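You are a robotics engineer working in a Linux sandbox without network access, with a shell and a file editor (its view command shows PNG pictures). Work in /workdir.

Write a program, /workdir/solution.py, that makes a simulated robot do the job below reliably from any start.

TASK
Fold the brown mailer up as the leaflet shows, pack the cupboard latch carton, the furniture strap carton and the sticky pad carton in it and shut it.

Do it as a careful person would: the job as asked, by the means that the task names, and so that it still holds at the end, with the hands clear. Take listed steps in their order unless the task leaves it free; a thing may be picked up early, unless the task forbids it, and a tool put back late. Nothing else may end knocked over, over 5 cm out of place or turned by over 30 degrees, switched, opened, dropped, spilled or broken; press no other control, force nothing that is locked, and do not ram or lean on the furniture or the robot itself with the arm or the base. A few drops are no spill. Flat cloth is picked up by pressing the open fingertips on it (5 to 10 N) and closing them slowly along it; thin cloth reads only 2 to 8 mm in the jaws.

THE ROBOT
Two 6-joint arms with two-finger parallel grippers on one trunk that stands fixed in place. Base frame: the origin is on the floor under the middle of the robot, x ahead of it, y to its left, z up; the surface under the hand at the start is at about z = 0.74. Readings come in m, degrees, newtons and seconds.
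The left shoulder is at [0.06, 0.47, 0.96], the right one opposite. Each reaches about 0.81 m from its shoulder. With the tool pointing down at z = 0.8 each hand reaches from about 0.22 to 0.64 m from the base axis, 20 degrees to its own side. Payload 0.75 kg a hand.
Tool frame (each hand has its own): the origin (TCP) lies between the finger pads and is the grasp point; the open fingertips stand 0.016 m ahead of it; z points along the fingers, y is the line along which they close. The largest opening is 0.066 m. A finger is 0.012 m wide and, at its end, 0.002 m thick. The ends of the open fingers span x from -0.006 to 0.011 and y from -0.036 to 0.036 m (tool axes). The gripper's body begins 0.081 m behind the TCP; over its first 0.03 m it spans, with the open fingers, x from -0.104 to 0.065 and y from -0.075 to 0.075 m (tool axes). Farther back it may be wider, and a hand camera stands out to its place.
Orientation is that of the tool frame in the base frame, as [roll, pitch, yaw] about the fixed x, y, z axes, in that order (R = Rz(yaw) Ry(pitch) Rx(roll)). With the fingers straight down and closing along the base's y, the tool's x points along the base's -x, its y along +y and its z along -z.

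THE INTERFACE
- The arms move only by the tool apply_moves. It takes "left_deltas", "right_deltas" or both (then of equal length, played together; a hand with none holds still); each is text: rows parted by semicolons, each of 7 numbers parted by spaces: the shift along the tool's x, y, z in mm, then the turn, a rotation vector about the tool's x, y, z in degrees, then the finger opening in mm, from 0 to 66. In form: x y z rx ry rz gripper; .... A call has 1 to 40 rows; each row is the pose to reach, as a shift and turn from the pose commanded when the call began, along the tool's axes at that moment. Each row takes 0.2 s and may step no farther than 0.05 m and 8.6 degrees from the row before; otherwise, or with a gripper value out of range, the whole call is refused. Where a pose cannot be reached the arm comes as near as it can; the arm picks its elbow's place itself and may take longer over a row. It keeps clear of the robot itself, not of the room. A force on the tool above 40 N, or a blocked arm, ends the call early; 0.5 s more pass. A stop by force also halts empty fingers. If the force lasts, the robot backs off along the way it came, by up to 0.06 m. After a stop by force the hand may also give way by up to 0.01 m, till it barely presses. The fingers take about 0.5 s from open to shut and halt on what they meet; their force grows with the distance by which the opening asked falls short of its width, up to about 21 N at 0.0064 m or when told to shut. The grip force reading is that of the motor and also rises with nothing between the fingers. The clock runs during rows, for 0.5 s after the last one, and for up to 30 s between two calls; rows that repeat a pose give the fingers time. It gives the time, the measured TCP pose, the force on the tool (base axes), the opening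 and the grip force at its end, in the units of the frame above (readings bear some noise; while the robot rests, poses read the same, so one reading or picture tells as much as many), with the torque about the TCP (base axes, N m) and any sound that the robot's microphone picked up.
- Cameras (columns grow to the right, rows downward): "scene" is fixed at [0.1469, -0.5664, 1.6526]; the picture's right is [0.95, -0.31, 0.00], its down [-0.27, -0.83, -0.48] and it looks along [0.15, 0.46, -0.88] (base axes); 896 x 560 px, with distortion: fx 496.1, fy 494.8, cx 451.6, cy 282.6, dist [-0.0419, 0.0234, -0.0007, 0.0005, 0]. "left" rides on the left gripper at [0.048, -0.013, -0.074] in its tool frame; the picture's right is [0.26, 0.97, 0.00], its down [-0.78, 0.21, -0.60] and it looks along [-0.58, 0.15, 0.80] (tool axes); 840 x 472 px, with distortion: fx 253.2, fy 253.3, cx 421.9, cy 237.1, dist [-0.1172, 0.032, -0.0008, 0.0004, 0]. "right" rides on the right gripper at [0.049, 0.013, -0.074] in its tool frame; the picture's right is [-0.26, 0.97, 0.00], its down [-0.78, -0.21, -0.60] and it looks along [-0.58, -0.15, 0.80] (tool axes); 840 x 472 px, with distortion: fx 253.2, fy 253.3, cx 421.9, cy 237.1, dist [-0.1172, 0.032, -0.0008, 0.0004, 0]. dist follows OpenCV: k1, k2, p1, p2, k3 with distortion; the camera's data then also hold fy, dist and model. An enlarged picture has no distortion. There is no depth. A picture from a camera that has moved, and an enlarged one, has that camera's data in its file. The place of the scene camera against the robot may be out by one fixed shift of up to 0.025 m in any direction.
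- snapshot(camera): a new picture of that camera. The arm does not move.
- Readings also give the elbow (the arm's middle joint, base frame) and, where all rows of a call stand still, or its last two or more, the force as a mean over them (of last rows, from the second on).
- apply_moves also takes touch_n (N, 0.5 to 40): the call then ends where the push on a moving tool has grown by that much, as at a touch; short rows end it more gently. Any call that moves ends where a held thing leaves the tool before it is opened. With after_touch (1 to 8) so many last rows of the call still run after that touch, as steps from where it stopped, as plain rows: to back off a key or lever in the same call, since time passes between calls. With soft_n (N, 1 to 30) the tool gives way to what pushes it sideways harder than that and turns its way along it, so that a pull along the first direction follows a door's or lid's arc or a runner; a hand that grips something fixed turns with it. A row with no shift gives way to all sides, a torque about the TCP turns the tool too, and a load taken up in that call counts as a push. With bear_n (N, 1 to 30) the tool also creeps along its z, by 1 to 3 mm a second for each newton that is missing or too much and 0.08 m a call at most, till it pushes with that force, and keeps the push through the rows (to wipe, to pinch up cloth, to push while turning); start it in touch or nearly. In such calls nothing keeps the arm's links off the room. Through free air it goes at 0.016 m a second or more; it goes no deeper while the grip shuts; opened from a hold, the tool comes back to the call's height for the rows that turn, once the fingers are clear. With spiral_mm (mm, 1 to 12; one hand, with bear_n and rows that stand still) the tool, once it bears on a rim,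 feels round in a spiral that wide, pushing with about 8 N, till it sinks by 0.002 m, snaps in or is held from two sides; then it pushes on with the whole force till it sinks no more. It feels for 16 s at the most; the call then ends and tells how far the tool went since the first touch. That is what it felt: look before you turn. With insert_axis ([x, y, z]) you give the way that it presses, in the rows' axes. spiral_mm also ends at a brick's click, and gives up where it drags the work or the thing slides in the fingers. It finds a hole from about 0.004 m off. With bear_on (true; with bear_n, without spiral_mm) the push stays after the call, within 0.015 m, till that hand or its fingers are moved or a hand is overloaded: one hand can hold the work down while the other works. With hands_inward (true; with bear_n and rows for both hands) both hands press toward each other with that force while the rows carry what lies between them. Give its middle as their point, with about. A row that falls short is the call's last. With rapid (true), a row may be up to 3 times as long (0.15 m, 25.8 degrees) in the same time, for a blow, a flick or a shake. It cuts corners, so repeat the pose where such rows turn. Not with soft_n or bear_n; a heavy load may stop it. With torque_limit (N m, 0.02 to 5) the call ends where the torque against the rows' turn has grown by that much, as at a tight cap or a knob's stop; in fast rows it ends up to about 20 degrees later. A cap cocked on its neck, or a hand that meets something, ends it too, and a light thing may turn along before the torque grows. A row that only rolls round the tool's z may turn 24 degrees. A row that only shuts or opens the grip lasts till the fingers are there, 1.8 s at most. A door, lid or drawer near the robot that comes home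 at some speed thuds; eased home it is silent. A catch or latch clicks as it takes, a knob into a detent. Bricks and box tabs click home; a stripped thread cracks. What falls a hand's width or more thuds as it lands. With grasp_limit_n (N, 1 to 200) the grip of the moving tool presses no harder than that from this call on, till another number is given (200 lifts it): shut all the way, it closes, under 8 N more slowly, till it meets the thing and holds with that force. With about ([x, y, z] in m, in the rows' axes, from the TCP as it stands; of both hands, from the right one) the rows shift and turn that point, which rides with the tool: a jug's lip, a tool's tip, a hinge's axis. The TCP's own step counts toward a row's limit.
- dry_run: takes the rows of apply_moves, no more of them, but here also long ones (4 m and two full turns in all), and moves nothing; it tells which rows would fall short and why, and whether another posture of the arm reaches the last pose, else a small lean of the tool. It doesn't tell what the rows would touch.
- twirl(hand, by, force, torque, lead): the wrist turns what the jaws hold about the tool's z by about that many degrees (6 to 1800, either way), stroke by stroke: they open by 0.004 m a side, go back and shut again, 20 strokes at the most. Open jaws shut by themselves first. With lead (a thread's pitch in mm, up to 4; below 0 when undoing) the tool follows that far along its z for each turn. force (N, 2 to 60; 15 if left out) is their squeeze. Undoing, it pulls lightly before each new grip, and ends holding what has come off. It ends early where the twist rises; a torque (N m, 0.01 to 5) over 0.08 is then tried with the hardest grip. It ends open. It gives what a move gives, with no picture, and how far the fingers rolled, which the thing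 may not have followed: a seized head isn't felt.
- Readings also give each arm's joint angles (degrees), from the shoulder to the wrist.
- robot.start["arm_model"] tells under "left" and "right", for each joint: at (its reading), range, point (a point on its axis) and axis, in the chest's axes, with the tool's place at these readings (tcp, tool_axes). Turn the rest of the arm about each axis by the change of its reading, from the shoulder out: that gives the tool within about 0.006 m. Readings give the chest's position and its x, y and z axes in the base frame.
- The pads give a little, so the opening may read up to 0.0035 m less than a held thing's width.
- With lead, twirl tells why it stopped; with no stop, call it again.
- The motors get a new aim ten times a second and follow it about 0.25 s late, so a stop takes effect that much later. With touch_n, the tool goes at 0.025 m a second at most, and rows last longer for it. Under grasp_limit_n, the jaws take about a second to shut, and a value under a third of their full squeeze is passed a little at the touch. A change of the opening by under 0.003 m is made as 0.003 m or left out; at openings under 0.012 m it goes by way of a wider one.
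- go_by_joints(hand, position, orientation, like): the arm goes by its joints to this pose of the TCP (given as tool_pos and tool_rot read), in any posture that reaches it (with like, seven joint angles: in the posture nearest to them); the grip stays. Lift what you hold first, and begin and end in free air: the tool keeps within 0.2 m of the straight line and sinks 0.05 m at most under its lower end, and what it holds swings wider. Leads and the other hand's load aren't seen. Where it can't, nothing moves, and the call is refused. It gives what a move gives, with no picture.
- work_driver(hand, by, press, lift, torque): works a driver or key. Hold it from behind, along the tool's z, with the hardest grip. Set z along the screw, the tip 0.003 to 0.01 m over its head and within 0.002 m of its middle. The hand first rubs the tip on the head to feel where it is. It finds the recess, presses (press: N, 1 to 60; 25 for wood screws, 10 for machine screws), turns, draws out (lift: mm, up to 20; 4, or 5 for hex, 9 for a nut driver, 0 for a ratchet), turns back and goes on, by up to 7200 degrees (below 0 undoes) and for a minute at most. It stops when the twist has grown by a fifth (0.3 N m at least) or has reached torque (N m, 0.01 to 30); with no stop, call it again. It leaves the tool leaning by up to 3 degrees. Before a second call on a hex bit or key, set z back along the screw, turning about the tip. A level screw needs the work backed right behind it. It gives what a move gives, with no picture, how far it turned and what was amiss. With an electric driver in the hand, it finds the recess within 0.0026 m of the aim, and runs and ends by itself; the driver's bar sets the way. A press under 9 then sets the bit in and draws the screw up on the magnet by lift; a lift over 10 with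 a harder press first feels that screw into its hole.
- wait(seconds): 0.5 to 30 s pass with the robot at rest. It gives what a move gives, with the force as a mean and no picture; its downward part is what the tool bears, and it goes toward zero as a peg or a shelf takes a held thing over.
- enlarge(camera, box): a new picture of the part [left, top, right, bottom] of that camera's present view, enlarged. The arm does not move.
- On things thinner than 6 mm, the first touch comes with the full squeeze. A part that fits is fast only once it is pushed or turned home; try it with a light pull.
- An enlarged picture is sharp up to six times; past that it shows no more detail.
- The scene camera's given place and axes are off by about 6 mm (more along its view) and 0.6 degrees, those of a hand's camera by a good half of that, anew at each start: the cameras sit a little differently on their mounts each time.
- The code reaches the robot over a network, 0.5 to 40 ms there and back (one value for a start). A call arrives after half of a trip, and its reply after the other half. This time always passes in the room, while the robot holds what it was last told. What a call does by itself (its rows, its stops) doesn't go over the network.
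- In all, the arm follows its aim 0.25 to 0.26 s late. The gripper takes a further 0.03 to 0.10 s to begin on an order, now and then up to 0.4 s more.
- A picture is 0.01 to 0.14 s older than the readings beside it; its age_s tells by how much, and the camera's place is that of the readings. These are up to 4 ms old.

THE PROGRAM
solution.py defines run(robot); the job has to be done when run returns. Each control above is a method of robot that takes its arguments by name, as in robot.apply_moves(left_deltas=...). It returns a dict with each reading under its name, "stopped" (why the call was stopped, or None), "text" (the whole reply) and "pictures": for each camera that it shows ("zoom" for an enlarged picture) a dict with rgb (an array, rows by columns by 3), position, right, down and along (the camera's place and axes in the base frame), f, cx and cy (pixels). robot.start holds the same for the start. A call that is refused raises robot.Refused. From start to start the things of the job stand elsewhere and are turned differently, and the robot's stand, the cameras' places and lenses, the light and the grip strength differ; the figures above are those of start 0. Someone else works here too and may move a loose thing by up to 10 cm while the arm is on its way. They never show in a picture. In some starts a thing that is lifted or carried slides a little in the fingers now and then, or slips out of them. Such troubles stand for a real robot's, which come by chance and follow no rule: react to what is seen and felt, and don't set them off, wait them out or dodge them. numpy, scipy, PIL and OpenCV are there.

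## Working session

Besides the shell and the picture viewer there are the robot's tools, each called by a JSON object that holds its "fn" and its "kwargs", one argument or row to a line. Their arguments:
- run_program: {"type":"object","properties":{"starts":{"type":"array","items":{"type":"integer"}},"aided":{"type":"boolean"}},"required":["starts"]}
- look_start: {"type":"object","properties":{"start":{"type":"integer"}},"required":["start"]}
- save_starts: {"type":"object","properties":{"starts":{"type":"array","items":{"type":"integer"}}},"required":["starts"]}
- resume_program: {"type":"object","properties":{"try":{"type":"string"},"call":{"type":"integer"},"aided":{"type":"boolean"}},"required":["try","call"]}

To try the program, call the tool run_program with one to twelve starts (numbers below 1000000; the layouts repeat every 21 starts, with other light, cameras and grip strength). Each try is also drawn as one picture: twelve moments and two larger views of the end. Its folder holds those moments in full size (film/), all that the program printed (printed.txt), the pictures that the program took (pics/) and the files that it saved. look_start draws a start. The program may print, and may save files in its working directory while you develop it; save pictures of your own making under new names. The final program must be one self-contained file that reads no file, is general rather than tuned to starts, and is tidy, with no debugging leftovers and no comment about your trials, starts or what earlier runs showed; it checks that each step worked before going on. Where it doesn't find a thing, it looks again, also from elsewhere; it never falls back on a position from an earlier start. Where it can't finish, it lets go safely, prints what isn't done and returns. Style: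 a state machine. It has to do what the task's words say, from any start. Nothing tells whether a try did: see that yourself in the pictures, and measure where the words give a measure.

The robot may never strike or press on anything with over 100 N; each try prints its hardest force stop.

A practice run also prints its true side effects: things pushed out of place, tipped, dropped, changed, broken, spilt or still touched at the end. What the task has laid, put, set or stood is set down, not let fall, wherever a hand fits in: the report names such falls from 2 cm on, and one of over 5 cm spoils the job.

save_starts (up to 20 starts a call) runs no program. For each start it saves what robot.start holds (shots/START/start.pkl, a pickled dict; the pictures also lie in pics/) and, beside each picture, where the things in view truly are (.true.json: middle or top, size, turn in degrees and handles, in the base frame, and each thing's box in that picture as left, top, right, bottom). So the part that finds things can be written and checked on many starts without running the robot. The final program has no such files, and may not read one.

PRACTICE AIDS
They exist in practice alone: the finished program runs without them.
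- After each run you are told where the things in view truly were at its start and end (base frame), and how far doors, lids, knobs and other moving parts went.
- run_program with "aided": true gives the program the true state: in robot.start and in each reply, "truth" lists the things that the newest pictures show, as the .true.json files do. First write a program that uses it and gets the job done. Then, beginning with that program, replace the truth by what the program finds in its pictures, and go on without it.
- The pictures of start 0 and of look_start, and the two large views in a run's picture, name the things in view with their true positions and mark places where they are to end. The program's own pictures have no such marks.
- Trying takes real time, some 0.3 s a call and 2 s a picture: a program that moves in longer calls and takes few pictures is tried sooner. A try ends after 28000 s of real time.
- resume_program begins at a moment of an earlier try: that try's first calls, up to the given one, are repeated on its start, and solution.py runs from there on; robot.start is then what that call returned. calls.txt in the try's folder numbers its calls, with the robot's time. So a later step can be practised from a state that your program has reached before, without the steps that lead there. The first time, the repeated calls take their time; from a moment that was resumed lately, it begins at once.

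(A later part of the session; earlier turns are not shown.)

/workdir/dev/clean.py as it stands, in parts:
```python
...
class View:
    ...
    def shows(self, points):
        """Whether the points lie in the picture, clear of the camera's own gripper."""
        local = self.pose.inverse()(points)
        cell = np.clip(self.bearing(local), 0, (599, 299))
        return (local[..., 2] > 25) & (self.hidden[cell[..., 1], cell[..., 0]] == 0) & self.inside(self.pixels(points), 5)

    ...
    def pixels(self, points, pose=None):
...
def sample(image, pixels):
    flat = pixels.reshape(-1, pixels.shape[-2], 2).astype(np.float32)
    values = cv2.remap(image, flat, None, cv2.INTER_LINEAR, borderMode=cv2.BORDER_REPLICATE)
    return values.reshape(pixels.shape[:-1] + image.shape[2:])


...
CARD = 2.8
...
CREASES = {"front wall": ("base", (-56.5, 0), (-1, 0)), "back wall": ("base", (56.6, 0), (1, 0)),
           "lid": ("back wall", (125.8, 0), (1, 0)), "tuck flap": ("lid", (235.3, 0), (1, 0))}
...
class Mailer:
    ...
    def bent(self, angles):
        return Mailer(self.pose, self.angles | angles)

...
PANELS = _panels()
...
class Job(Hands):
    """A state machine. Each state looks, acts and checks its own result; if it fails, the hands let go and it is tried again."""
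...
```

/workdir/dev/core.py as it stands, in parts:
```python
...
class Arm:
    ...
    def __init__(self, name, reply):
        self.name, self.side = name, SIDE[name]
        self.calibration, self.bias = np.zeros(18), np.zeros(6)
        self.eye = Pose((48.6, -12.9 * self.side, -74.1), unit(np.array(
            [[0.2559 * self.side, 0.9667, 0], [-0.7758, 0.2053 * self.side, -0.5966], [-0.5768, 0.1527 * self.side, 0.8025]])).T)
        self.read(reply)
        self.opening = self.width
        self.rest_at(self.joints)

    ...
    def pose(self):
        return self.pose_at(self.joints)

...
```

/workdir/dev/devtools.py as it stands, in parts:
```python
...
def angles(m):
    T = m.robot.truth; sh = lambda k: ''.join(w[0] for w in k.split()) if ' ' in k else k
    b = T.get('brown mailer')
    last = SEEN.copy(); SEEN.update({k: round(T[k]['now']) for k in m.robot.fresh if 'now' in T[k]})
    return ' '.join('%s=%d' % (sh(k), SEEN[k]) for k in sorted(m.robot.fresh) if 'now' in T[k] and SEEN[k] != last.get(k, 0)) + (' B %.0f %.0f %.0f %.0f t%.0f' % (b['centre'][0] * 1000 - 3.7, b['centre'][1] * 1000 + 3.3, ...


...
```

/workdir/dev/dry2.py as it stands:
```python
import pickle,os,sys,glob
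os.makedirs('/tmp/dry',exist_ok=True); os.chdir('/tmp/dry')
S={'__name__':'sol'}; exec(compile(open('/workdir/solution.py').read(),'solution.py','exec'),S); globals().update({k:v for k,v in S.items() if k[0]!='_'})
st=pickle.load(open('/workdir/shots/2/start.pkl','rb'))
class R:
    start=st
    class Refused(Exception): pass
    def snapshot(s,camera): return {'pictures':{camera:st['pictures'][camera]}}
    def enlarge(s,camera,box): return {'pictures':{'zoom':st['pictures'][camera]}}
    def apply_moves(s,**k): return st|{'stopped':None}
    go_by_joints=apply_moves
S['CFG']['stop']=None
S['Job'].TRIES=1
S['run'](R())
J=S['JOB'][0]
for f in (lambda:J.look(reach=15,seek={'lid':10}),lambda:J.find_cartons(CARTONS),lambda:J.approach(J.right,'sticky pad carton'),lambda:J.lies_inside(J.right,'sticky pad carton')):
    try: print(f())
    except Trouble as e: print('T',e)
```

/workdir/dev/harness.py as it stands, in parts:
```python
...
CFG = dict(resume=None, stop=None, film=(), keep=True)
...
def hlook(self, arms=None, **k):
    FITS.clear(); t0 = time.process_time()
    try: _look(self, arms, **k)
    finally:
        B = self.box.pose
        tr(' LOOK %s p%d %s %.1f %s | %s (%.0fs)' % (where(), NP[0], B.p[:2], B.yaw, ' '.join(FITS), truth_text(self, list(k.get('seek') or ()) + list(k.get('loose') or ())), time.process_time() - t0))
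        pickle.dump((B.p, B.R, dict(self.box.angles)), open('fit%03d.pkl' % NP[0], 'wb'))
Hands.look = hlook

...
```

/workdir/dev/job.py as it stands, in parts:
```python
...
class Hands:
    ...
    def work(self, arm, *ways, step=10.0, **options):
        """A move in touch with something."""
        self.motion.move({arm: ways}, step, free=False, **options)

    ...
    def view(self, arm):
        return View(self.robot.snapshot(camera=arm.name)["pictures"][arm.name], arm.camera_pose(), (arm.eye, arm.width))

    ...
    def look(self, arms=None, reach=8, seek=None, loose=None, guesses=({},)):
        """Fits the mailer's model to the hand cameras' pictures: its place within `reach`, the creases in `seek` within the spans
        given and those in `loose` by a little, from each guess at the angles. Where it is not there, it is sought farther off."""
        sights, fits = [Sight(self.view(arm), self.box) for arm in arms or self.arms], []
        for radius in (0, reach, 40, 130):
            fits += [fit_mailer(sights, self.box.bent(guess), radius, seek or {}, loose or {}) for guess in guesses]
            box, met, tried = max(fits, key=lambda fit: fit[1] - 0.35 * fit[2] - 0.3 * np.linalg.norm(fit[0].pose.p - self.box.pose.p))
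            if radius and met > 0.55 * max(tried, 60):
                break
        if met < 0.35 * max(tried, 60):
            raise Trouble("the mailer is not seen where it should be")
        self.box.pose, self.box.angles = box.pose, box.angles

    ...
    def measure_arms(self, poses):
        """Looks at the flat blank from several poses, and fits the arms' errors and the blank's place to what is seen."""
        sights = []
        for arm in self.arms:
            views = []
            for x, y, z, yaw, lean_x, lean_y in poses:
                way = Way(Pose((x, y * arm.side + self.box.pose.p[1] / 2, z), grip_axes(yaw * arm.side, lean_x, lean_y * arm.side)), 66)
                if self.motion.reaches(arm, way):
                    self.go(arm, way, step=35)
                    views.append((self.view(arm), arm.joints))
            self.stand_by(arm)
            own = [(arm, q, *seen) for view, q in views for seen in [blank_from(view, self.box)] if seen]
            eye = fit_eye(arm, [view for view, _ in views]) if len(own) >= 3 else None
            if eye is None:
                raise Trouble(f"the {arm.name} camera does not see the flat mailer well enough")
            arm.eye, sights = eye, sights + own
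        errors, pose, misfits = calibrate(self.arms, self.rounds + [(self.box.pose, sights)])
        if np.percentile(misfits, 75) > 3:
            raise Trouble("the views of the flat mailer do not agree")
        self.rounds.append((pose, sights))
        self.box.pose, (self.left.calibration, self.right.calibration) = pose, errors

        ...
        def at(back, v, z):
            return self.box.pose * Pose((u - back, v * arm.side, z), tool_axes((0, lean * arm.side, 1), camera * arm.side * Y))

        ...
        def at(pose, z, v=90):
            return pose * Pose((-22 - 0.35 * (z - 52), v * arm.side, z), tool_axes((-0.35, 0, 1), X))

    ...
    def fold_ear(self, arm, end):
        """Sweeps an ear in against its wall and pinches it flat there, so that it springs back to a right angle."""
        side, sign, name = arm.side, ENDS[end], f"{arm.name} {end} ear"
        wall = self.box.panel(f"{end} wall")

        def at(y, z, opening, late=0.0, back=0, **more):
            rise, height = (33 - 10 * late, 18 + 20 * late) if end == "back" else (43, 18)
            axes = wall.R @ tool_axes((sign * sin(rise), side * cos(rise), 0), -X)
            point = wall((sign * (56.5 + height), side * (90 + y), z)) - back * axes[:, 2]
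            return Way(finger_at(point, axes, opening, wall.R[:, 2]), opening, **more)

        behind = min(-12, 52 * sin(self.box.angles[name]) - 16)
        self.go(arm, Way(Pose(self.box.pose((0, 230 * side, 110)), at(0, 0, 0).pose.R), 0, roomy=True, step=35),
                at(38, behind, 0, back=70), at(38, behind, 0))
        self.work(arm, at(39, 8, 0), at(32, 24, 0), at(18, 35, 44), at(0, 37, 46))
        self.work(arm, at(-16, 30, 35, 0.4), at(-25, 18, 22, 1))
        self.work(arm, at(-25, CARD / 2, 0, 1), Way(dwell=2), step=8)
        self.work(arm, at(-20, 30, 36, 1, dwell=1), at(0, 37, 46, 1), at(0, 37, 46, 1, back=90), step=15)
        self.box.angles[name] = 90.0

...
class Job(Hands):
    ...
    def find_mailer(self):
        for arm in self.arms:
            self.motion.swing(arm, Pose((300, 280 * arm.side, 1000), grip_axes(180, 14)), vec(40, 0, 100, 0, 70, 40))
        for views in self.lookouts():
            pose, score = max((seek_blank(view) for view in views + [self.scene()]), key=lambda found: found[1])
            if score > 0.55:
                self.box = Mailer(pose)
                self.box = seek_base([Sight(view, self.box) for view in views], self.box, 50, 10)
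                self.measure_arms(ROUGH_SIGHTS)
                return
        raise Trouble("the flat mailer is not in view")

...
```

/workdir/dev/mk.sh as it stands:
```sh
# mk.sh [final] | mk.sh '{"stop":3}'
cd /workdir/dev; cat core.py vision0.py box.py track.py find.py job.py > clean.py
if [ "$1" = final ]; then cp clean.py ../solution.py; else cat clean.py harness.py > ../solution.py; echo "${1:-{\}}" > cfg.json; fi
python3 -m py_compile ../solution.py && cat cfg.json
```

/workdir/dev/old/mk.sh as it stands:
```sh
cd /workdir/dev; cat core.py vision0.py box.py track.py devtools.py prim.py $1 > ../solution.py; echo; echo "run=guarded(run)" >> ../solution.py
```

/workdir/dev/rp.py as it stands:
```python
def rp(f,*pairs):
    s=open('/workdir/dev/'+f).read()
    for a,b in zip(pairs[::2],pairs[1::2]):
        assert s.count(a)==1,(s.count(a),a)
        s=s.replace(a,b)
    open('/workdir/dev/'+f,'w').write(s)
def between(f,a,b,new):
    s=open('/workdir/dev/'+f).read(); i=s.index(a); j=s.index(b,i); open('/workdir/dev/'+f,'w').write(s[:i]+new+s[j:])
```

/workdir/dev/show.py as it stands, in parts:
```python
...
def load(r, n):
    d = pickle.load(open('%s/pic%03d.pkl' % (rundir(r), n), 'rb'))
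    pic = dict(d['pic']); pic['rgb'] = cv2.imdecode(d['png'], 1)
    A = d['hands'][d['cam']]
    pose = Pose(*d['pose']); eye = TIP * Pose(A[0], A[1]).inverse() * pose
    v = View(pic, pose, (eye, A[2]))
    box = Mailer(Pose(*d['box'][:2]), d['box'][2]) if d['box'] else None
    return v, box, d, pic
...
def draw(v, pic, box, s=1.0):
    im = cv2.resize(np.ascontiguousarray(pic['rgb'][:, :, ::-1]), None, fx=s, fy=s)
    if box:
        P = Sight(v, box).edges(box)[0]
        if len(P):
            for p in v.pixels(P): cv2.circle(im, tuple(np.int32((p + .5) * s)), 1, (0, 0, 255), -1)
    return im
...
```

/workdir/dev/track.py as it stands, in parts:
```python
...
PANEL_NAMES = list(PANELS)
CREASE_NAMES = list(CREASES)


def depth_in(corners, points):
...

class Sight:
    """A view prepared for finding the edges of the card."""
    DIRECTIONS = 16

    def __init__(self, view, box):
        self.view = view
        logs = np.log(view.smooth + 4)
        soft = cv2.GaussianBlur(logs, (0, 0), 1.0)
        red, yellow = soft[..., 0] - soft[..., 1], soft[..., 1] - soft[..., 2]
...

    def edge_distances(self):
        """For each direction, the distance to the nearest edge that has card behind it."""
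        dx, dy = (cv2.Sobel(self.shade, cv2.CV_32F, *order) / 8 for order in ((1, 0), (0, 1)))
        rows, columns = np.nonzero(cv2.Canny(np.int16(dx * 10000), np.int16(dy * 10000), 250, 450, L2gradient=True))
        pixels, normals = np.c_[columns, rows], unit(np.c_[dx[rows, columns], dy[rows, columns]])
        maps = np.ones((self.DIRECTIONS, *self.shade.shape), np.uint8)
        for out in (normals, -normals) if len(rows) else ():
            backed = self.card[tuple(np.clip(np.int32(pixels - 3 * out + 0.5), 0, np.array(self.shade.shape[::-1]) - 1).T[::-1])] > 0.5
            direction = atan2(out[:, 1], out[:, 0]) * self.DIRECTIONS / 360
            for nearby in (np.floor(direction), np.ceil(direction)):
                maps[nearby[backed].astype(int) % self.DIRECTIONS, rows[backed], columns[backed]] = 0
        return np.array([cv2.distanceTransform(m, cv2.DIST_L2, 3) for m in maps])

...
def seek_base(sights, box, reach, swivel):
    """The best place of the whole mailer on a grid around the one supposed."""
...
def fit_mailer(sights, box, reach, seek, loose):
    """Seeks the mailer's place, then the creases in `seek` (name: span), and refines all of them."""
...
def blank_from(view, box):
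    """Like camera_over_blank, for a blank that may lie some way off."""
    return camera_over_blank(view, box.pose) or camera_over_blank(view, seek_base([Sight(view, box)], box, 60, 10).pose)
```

```bash
cd /workdir/dev; grep -n "Sight(" *.py | grep -v "^clean\|^e[0-9]\|^t[0-9t]\|^ov\|^prim\|^devtools" | cut -c1-170; python3 - <<'EOF'
from rp import *
between('track.py', 'class Sight:', '    def edge_distances', '''def hues(view):
    """How red and how yellow each pixel is, whatever its brightness."""
    soft = cv2.GaussianBlur(np.log(view.smooth + 4), (0, 0), 1.0)
    return soft[..., :2] - soft[..., 1:]


def card_hue(views, box):
    """The hue that the flat blank has in one camera's views."""
    inner = box.pose([(*(corner + 2 * corners.mean(0)) / 3, CARD) for corners in PANELS.values() for corner in corners])
    seen = [sample(hues(view), view.pixels(inner))[view.shows(inner)] for view in views]
    return np.median(np.vstack([BROWN, *seen]), 0)


class Sight:
    """A view prepared for finding the edges of card of a known hue; card in the shade of other card is redder and yellower."""
    DIRECTIONS = 16

    def __init__(self, view, hue):
        self.view, self.shade = view, np.log(view.smooth[..., :2] + 4).mean(-1)
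        red, yellow = np.moveaxis(hues(view) - hue, -1, 0)
        stray = np.abs(red - 0.55 * np.maximum(yellow, 0))
        self.card = np.float32(np.clip((yellow + 0.08) / 0.04, 0, 1) * np.clip((0.11 - stray) / 0.04, 0, 1) * (yellow < 0.55))
        self.distance = self.edge_distances()

''')
rp('track.py', 'seek_base([Sight(view, box)], box, 60, 10)', 'seek_base([Sight(view, card_hue([view], box))], box, 60, 10)',
'''CREASE_NAMES = list(CREASES)
''', '''CREASE_NAMES = list(CREASES)
BROWN = (0.15, 0.19)
''')
rp('job.py', 'Sight(self.view(arm), self.box) for arm', 'Sight(self.view(arm), arm.hue) for arm',
 'seek_base([Sight(view, self.box) for view in views], self.box, 50, 10)', 'seek_base([Sight(view, card_hue([view], self.box)) for view in views], self.box, 50, 10)',
 '            arm.eye, sights = eye, sights + own\n', '            arm.eye, arm.hue, sights = eye, card_hue([view for view, _ in views], self.box), sights + own\n',
 'self.work(arm, at(39, 8, 0), at(32, 24, 0), at(18, 35, 44), at(0, 37, 46))', 'self.work(arm, at(38, 8, 0), at(30, 22, 0), at(17, 29, 0), at(13, 34, 44, step=3.5), at(0, 37, 46))')
rp('core.py', '''        self.calibration, self.bias = np.zeros(18), np.zeros(6)
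''', '''        self.calibration, self.bias, self.hue = np.zeros(18), np.zeros(6), None
''')
rp('show.py', 'Sight(v, box).edges', 'Sight(v, BROWN).edges')
rp('harness.py', "        pickle.dump((B.p, B.R, dict(self.box.angles)), open('fit%03d.pkl' % NP[0], 'wb'))",
 "        pickle.dump((B.p, B.R, dict(self.box.angles)), open('fit%03d.pkl' % NP[0], 'wb'))\n        pickle.dump((len(arms or self.arms), k, {A.name: A.hue for A in self.arms}), open('arg%03d.pkl' % NP[0], 'wb'))")
EOF
cat > rl.py <<'EOF'
from show import *
import time
HUE={'left':(.11,.14),'right':(.17,.175)}
def relook(r,ns,reach,seek,loose,guesses=({},),pre={},hue=HUE):
    L=[load(r,n) for n in ns]; b0=L[0][1].bent(pre); sights=[Sight(l[0],hue[l[2]['cam']]) for l in L]; t=time.time(); out=[]
    T=L[-1][2]['truth']|L[0][2]['truth']
    for radius in (0,reach):
        for g in guesses:
            b,m,n=fit_mailer(sights,b0.bent(g),radius,seek,loose); out.append((m-.35*n,b))
            print(radius,m,n,round(m-.35*n),b.pose.p[:2].round(1),' '.join('%s=%.0f(%s)'%(''.join(w[0] for w in k.split()),b.angles[k],T.get(k,{}).get('now')) for k in seek|loose))
    print('%.1fs'%(time.time()-t)); return L,sights,max(out,key=lambda o:o[0])[1]
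EOF
python3 - <<'EOF'
from rl import *
cr=['right outer wall','right wall top','right inner wall']
L,S,b=relook('058',[78],8,{cr[0]:24},{cr[1]:3,cr[2]:6},pre={'front wall':85,'back wall':85})
ims=[draw(L[0][0],L[0][3],b),np.uint8(np.dstack([S[0].card]*3)*255)]
relook('058',[79,80],8,{cr[0]:36,'front wall':18,'back wall':18},dict.fromkeys(cr,4),[dict(zip(cr,a)) for a in ((90.0, 93.0, 87.0), (0.0, 0.0, 0.0))])
L,S,b=relook('059',[53],8,{cr[2]:21},{cr[1]:5,cr[2]:5})
ims+=[draw(L[0][0],L[0][3],b),np.uint8(np.dstack([S[0].card]*3)*255)]
relook('059',[56],8,{cr[0]:24},{cr[1]:3,cr[2]:6},pre={cr[1]:9,cr[2]:5})
relook('058',[84],8,{'left outer wall':24},{'left wall top':3,'left inner wall':6},pre={'front wall':78,'back wall':73,cr[0]:0,cr[1]:0,cr[2]:0})
relook('058',[64,65],8,{},{})
relook('058',[71,72],8,{},{})
cv2.imwrite('/workdir/v/a.png',np.vstack([np.hstack(ims[:2]),np.hstack(ims[2:])]))
EOF
```

```text
job.py:150:        sights, fits = [Sight(self.view(arm), self.box) for arm in arms or self.arms], []
job.py:726:                self.box = seek_base([Sight(view, self.box) for view in views], self.box, 50, 10)
show.py:21:        P = Sight(v, box).edges(box)[0]
track.py:189:    return camera_over_blank(view, box.pose) or camera_over_blank(view, seek_base([Sight(view, box)], box, 60, 10).pose)
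0 237 308 129 [386.8  -3.1] row=0(None) rwt=0(3.8) riw=1(-1.6)
8 240 308 132 [386.9  -3.1] row=0(None) rwt=1(3.8) riw=1(-1.6)
0.3s
0 532 748 270 [385.3  -0.7] row=94(0.0) fw=77(None) bw=73(None) rwt=95(3.9) riw=89(-1.6)
0 584 783 310 [385.7  -1.2] row=2(0.0) fw=78(None) bw=73(None) rwt=-0(3.9) riw=-1(-1.6)
8 534 748 272 [385.3  -0.7] row=96(0.0) fw=78(None) bw=72(None) rwt=95(3.9) riw=89(-1.6)
8 587 783 313 [385.7  -1.2] row=2(0.0) fw=78(None) bw=73(None) rwt=-0(3.9) riw=-1(-1.6)
2.8s
0 179 225 100 [391.5  -4.9] riw=4(3.2) rwt=10(10.8)
8 177 225 98 [391.6  -4.9] riw=3(3.2) rwt=11(10.8)
0.2s
0 226 318 115 [391.6  -5.3] row=0(None) rwt=9(10.8) riw=4(3.2)
8 226 318 115 [391.6  -5.3] row=0(None) rwt=9(10.8) riw=4(3.2)
0.3s
0 178 311 69 [385.9   0.9] low=18(None) lwt=0(0.6) liw=0(0.7)
8 178 311 69 [385.9   0.9] low=18(None) lwt=0(0.6) liw=0(0.7)
0.3s
0 326 442 171 [385.5  -4.7] 
8 325 442 170 [385.5  -4.7] 
0.2s
0 309 453 150 [386.3  -4.3] 
8 319 453 160 [385.3  -4.4] 
0.2s
```

View /workdir/v/a.png

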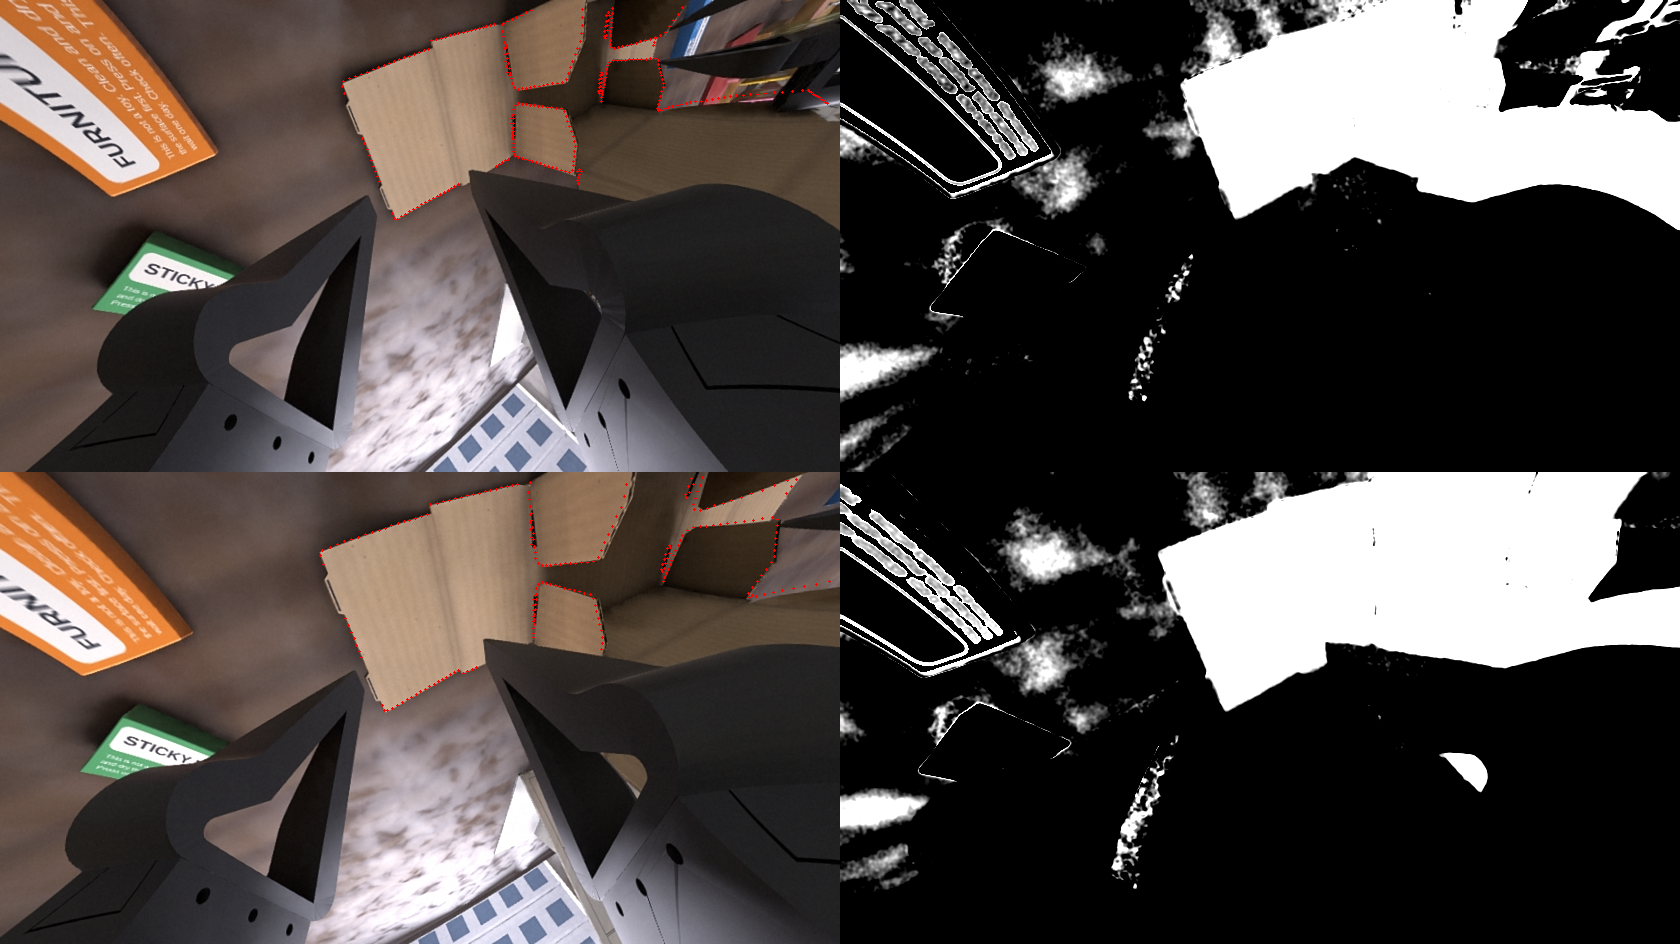

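```bash
cd /workdir/runs; for d in 008*; do echo $d; find $d -type f -printf '%TT %p\n' | sort | sed -n '1p;2p;$p' | cut -c1-80; done; for d in 059*; do find $d -type f -printf '%TT %p\n' | sort | sed -n '1p;2p;60p;$p'; done; du -sh /workdir/runs; df -h /workdir | tail -1; nproc
```

```text
008_start18
00:00:00.0000000000 008_start18/calls.txt
00:00:00.0000000000 008_start18/film.png
23:14:04.9764830930 008_start18/log.pkl
008_start8
00:00:00.0000000000 008_start8/calls.txt
00:00:00.0000000000 008_start8/film.png
23:14:06.8982909980 008_start8/log.pkl
00:00:00.0000000000 059_start2/calls.txt
00:00:00.0000000000 059_start2/film.png
00:00:00.0000000000 059_start2/pics/266_zoom.png
03:23:35.9338918040 059_start2/trace.txt
1.8G	/workdir/runs
/dev/vda        252G  3.4G   78G   5% /
2
```

```bash
cd /workdir/dev; python3 - <<'EOF'
from rp import *
rp('harness.py', "    _step = J.step\n", "    Job.TRIES = CFG.get('tries', Job.TRIES); _step = J.step\n")
EOF
sh mk.sh '{"tries":2}'; timeout 100 python3 dry2.py | tail -5
```

```text
{"tries":2}
find the mailer: the left camera does not see the flat mailer well enough
find the mailer: the left camera does not see the flat mailer well enough
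not done: find the mailer; clear the table; measure the arms; fold the back wall; fold the front wall; fold the left ears; fold the right ears; fold the right side; fold the left side; fold the tuck flap; fold the left wing; fold the right wing; pack the cupboard latch carton; pack the furniture strap carton; pack the sticky pad carton; shut the lid
Traceback (most recent call last):
  File "/workdir/dev/dry2.py", line 17, in <module>
    try: print(f())
               ~^^
  File "/workdir/dev/dry2.py", line 16, in <lambda>
    for f in (lambda:J.look(reach=15,seek={'lid':10}),lambda:J.find_cartons(CARTONS),lambda:J.approach(J.right,'sticky pad carton'),lambda:J.lies_inside(J.right,'sticky pad carton')):
                     ~~~~~~^^^^^^^^^^^^^^^^^^^^^^^^^^
  File "solution.py", line 1850, in hlook
    try: _look(self, arms, **k)
         ~~~~~^^^^^^^^^^^^^^^^^
  File "solution.py", line 1066, in look
    sights, fits = [Sight(self.view(arm), arm.hue) for arm in arms or self.arms], []
                    ~~~~~^^^^^^^^^^^^^^^^^^^^^^^^^
  File "solution.py", line 678, in __init__
    red, yellow = np.moveaxis(hues(view) - hue, -1, 0)
                              ~~~~~~~~~~~^~~~~
TypeError: unsupported operand type(s) for -: 'float' and 'NoneType'
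```

{"fn": "run_program", "kwargs": {
  "starts": [2,5,6],
  "aided": true
}}

```text
start 2: the program ran to its end; ended at 1040 s after 568 calls; force stops 0; side effects: none; picture: runs/060_start2/film.png
truly, at the start (base frame, m): brown mailer middle [0.323, -0.035, 0.741], turned -109.0 degrees; cupboard latch carton middle [0.394, 0.347, 0.748], turned -29.0 degrees; brown mailer inside top [0.327, -0.036, 0.743], turned -109.0 degrees; furniture strap carton middle [0.433, -0.279, 0.748], turned 149.0 degrees; sticky pad carton middle [0.417, -0.375, 0.748], turned 26.0 degrees; brown mailer left front ear middle [0.275, 0.103, 0.741], turned to -0.0 degrees (shut 90.0, open 0.0); brown mailer left outer wall middle [0.364, 0.087, 0.741], turned to -0.0 degrees (shut 90.0, open 0.0); brown mailer front wall middle [0.237, -0.006, 0.741], turned to 0.0 degrees (shut 90.0, open 0.0); brown mailer left wall top middle [0.376, 0.123, 0.741], turned to 0.0 degrees (shut 90.0, open 0.0); brown mailer left inner wall middle [0.388, 0.158, 0.741], turned to 0.0 degrees (shut 90.0, open 0.0); brown mailer right inner wall middle [0.258, -0.227, 0.741], turned to 0.0 degrees (shut 90.0, open 0.0); brown mailer right wall top middle [0.27, -0.192, 0.741], turned to 0.0 degrees (shut 90.0, open 0.0); brown mailer right back ear middle [0.371, -0.172, 0.741], turned to 0.0 degrees (shut 90.0, open 0.0); brown mailer right outer wall middle [0.282, -0.156, 0.741], turned to -0.0 degrees (shut 90.0, open 0.0); brown mailer left back ear middle [0.445, 0.046, 0.741], turned to 0.0 degrees (shut 90.0, open 0.0); brown mailer right lid wing middle [0.459, -0.194, 0.741], turned to 0.0 degrees (shut 90.0, open 0.0)
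truly, at the end (base frame, m): brown mailer middle [0.344, -0.001, 0.741], turned -89.0 degrees; furniture strap carton middle [0.345, -0.002, 0.768], turned -88.0 degrees; sticky pad carton middle [0.346, -0.003, 0.784], turned 93.0 degrees; brown mailer right wall top middle [0.346, -0.092, 0.811], turned to 87.9 degrees (shut 90.0, open 0.0); brown mailer left wall top middle [0.342, 0.089, 0.81], turned to 92.6 degrees (shut 90.0, open 0.0); brown mailer right outer wall middle [0.346, -0.095, 0.776], turned to 89.6 degrees (shut 90.0, open 0.0); brown mailer left outer wall middle [0.342, 0.092, 0.776], turned to 89.6 degrees (shut 90.0, open 0.0); brown mailer right lid wing middle [0.348, -0.083, 0.783], turned to 90.2 degrees (shut 90.0, open 0.0); brown mailer right inner wall middle [0.346, -0.088, 0.777], turned to 91.5 degrees (shut 90.0, open 0.0); brown mailer left lid wing middle [0.343, 0.081, 0.783], turned to 89.8 degrees (shut 90.0, open 0.0); brown mailer left inner wall middle [0.342, 0.085, 0.776], turned to 86.8 degrees (shut 90.0, open 0.0); brown mailer right back ear middle [0.377, -0.091, 0.774], turned to 89.5 degrees (shut 90.0, open 0.0); brown mailer lid middle [0.344, -0.001, 0.808], turned to 91.2 degrees (shut 90.0, open 0.0); brown mailer front wall middle [0.287, -0.003, 0.776], turned to 89.3 degrees (shut 90.0, open 0.0); brown mailer tuck flap middle [0.29, -0.003, 0.775], turned to 88.4 degrees (shut 90.0, open 0.0); brown mailer back wall middle [0.4, 0.0, 0.776], turned to 91.1 degrees (shut 90.0, open 0.0)
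truly, parts that move: brown mailer left front ear turns from 90 (shut) to 0 (open) degrees: -0 at the start, -50.8 to 172 on the way, 89.5 at the end; brown mailer left outer wall turns from 90 (shut) to 0 (open) degrees: -0 at the start, -0 to 90.4 on the way, 89.6 at the end; brown mailer front wall turns from 90 (shut) to 0 (open) degrees: 0 at the start, 0 to 145.8 on the way, 89.3 at the end; brown mailer left wall top turns from 90 (shut) to 0 (open) degrees: 0 at the start, -0.6 to 100.5 on the way, 92.6 at the end; brown mailer left inner wall turns from 90 (shut) to 0 (open) degrees: 0 at the start, -0.2 to 106.4 on the way, 86.8 at the end; brown mailer right inner wall turns from 90 (shut) to 0 (open) degrees: 0 at the start, 0 to 112.9 on the way, 91.5 at the end; brown mailer right wall top turns from 90 (shut) to 0 (open) degrees: 0 at the start, -0.2 to 92.1 on the way, 87.9 at the end; brown mailer right back ear turns from 90 (shut) to 0 (open) degrees: 0 at the start, -11.4 to 172 on the way, 89.5 at the end
fold the right side: the right outer wall stands at 48 degrees
fold the left side: the left wall top stands at 58 degrees
fold the tuck flap: the lid stands at -22 degrees
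the mailer is folded, packed and shut

start 5: the program ran to its end; ended at 552 s after 339 calls; force stops 0; side effects: none; picture: runs/060_start5/film.png
truly, at the start (base frame, m): brown mailer middle [0.313, 0.041, 0.741], turned -128.0 degrees; cupboard latch carton middle [0.341, 0.345, 0.748], turned -118.0 degrees; brown mailer inside top [0.316, 0.039, 0.743], turned -128.0 degrees; furniture strap carton middle [0.295, -0.305, 0.748], turned 155.0 degrees; sticky pad carton middle [0.515, -0.247, 0.748], turned -71.0 degrees; brown mailer right lid wing middle [0.388, -0.155, 0.741], turned to 0.0 degrees (shut 90.0, open 0.0); brown mailer tuck flap middle [0.522, -0.123, 0.741], turned to -0.0 degrees (shut 90.0, open 0.0); brown mailer lid middle [0.455, -0.07, 0.741], turned to -0.0 degrees (shut 90.0, open 0.0); brown mailer right back ear middle [0.312, -0.105, 0.741], turned to 0.0 degrees (shut 90.0, open 0.0); brown mailer front wall middle [0.242, 0.097, 0.741], turned to 0.0 degrees (shut 90.0, open 0.0); brown mailer back wall middle [0.385, -0.015, 0.741], turned to -0.0 degrees (shut 90.0, open 0.0); brown mailer left front ear middle [0.314, 0.187, 0.741], turned to -0.0 degrees (shut 90.0, open 0.0); brown mailer right front ear middle [0.171, 0.006, 0.741], turned to -0.0 degrees (shut 90.0, open 0.0); brown mailer left outer wall middle [0.392, 0.142, 0.741], turned to -0.0 degrees (shut 90.0, open 0.0); brown mailer right outer wall middle [0.234, -0.059, 0.741], turned to -0.0 degrees (shut 90.0, open 0.0); brown mailer right wall top middle [0.21, -0.089, 0.741], turned to 0.0 degrees (shut 90.0, open 0.0)
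truly, at the end (base frame, m): brown mailer middle [0.388, 0.022, 0.741], turned -93.0 degrees; cupboard latch carton middle [0.343, 0.347, 0.748], turned 180.0 degrees; brown mailer inside top [0.392, 0.022, 0.743], turned -93.0 degrees; furniture strap carton middle [0.297, -0.343, 0.748], turned -179.0 degrees; sticky pad carton middle [0.509, -0.34, 0.748], turned 0.0 degrees; brown mailer right inner wall middle [0.376, -0.181, 0.743], turned to 0.9 degrees (shut 90.0, open 0.0); brown mailer right lid wing middle [0.482, -0.091, 0.857], turned to 0.0 degrees (shut 90.0, open 0.0); brown mailer left inner wall middle [0.4, 0.225, 0.742], turned to 0.1 degrees (shut 90.0, open 0.0); brown mailer right wall top middle [0.378, -0.143, 0.742], turned to 0.8 degrees (shut 90.0, open 0.0); brown mailer left lid wing middle [0.495, 0.124, 0.857], turned to -1.0 degrees (shut 90.0, open 0.0); brown mailer left wall top middle [0.398, 0.188, 0.742], turned to -0.1 degrees (shut 90.0, open 0.0); brown mailer left front ear middle [0.343, 0.115, 0.783], turned to 90.8 degrees (shut 90.0, open 0.0); brown mailer right front ear middle [0.332, -0.064, 0.783], turned to 90.3 degrees (shut 90.0, open 0.0); brown mailer right outer wall middle [0.381, -0.106, 0.741], turned to -0.0 degrees (shut 90.0, open 0.0); brown mailer right back ear middle [0.428, -0.07, 0.781], turned to 91.3 degrees (shut 90.0, open 0.0); brown mailer left outer wall middle [0.396, 0.15, 0.742], turned to 0.3 degrees (shut 90.0, open 0.0)
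truly, parts that move: brown mailer right lid wing turns from 90 (shut) to 0 (open) degrees: 0 at the start, 0 to 0 on the way, 0 at the end; brown mailer tuck flap turns from 90 (shut) to 0 (open) degrees: -0 at the start, -0 to 0.1 on the way, 0.1 at the end; brown mailer lid turns from 90 (shut) to 0 (open) degrees: -0 at the start, -8.9 to 0.3 on the way, -0.5 at the end; brown mailer right back ear turns from 90 (shut) to 0 (open) degrees: 0 at the start, -11.2 to 172 on the way, 91.3 at the end; brown mailer front wall turns from 90 (shut) to 0 (open) degrees: 0 at the start, 0 to 146.6 on the way, 60.7 at the end; brown mailer back wall turns from 90 (shut) to 0 (open) degrees: -0 at the start, -0 to 143.7 on the way, 69.3 at the end; brown mailer left front ear turns from 90 (shut) to 0 (open) degrees: -0 at the start, -51.8 to 172 on the way, 90.8 at the end; brown mailer right front ear turns from 90 (shut) to 0 (open) degrees: -0 at the start, -16.7 to 172 on the way, 90.3 at the end
fold the back wall: the left back ear did not come up
fold the right side: the right inner wall did not come up
fold the right side: the right inner wall did not come up
not done: fold the right side; fold the left side; fold the tuck flap; fold the left wing; fold the right wing; pack the cupboard latch carton; pack the furniture strap carton; pack the sticky pad carton; shut the lid

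start 6: the program ran to its end; ended at 96 s after 73 calls; force stops 2, the hardest at 66 N; side effects: none; picture: runs/060_start6/film.png
truly, at the start (base frame, m): brown mailer middle [0.301, -0.15, 0.741], turned -82.0 degrees; cupboard latch carton middle [0.428, 0.332, 0.748], turned 144.0 degrees; brown mailer inside top [0.305, -0.149, 0.743], turned -82.0 degrees; furniture strap carton middle [0.326, -0.365, 0.751], turned 42.0 degrees; sticky pad carton middle [0.464, -0.388, 0.748], turned 46.0 degrees; brown mailer left outer wall middle [0.284, -0.023, 0.741], turned to -0.0 degrees (shut 90.0, open 0.0); brown mailer left wall top middle [0.279, 0.015, 0.741], turned to 0.0 degrees (shut 90.0, open 0.0); brown mailer left inner wall middle [0.274, 0.052, 0.741], turned to 0.0 degrees (shut 90.0, open 0.0); brown mailer left back ear middle [0.375, -0.024, 0.741], turned to 0.0 degrees (shut 90.0, open 0.0); brown mailer left front ear middle [0.197, -0.047, 0.741], turned to -0.0 degrees (shut 90.0, open 0.0); brown mailer back wall middle [0.392, -0.137, 0.741], turned to -0.0 degrees (shut 90.0, open 0.0); brown mailer front wall middle [0.211, -0.162, 0.741], turned to -0.0 degrees (shut 90.0, open 0.0); brown mailer left lid wing middle [0.466, -0.019, 0.741], turned to 0.0 degrees (shut 90.0, open 0.0); brown mailer lid middle [0.48, -0.126, 0.741], turned to -0.0 degrees (shut 90.0, open 0.0); brown mailer right wall top middle [0.323, -0.314, 0.741], turned to -0.0 degrees (shut 90.0, open 0.0); brown mailer right inner wall middle [0.328, -0.351, 0.741], turned to 0.0 degrees (shut 90.0, open 0.0)
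truly, at the end (base frame, m): brown mailer middle [0.35, -0.152, 0.742], turned -82.0 degrees; cupboard latch carton middle [0.427, 0.344, 0.748], turned 180.0 degrees; brown mailer inside top [0.354, -0.151, 0.743], turned -82.0 degrees; furniture strap carton middle [0.397, -0.364, 0.751], turned 42.0 degrees; sticky pad carton middle [0.464, -0.388, 0.748], turned 46.0 degrees; brown mailer right front ear middle [0.278, -0.279, 0.742], turned to 0.0 degrees (shut 90.0, open 0.0); brown mailer right wall top middle [0.374, -0.316, 0.742], turned to -0.3 degrees (shut 90.0, open 0.0); brown mailer right outer wall middle [0.368, -0.279, 0.742], turned to 0.0 degrees (shut 90.0, open 0.0); brown mailer right inner wall middle [0.379, -0.353, 0.741], turned to 0.3 degrees (shut 90.0, open 0.0); brown mailer left inner wall middle [0.321, 0.049, 0.742], turned to 0.0 degrees (shut 90.0, open 0.0); brown mailer left wall top middle [0.327, 0.012, 0.742], turned to -0.1 degrees (shut 90.0, open 0.0); brown mailer right back ear middle [0.455, -0.253, 0.742], turned to 0.0 degrees (shut 90.0, open 0.0); brown mailer front wall middle [0.26, -0.165, 0.742], turned to 0.0 degrees (shut 90.0, open 0.0); brown mailer left outer wall middle [0.332, -0.025, 0.742], turned to 0.0 degrees (shut 90.0, open 0.0); brown mailer left back ear middle [0.423, -0.025, 0.742], turned to 0.0 degrees (shut 90.0, open 0.0); brown mailer left front ear middle [0.245, -0.051, 0.742], turned to 0.0 degrees (shut 90.0, open 0.0)
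truly, parts that move: brown mailer left outer wall turns from 90 (shut) to 0 (open) degrees: -0 at the start, -0 to -0 on the way, 0 at the end; brown mailer left wall top turns from 90 (shut) to 0 (open) degrees: 0 at the start, -0.1 to 0 on the way, -0.1 at the end; brown mailer left inner wall turns from 90 (shut) to 0 (open) degrees: 0 at the start, 0 to 0.1 on the way, 0 at the end; brown mailer left back ear turns from 90 (shut) to 0 (open) degrees: 0 at the start, 0 to 0 on the way, 0 at the end; brown mailer left front ear turns from 90 (shut) to 0 (open) degrees: -0 at the start, -0 to -0 on the way, 0 at the end; brown mailer back wall turns from 90 (shut) to 0 (open) degrees: -0 at the start, -0 to -0 on the way, 0 at the end; brown mailer front wall turns from 90 (shut) to 0 (open) degrees: -0 at the start, -0 to -0 on the way, 0 at the end; brown mailer left lid wing turns from 90 (shut) to 0 (open) degrees: 0 at the start, 0 to 0 on the way, 0 at the end
clear the table: a move ended early: stopped in row 5 (right hand): the force on the tool passed its limit at 66 N (the readings are from after the stop); the commanded pose is now the measured one
clear the table: a move ended early: stopped in row 6 (right hand): the force on the tool passed its limit at 49 N (the readings are from after the stop); the commanded pose is now the measured one
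not done: clear the table; measure the arms; fold the back wall; fold the front wall; fold the left ears; fold the right ears; fold the right side; fold the left side; fold the tuck flap; fold the left wing; fold the right wing; pack the cupboard latch carton; pack the furniture strap carton; pack the sticky pad carton; shut the lid
```

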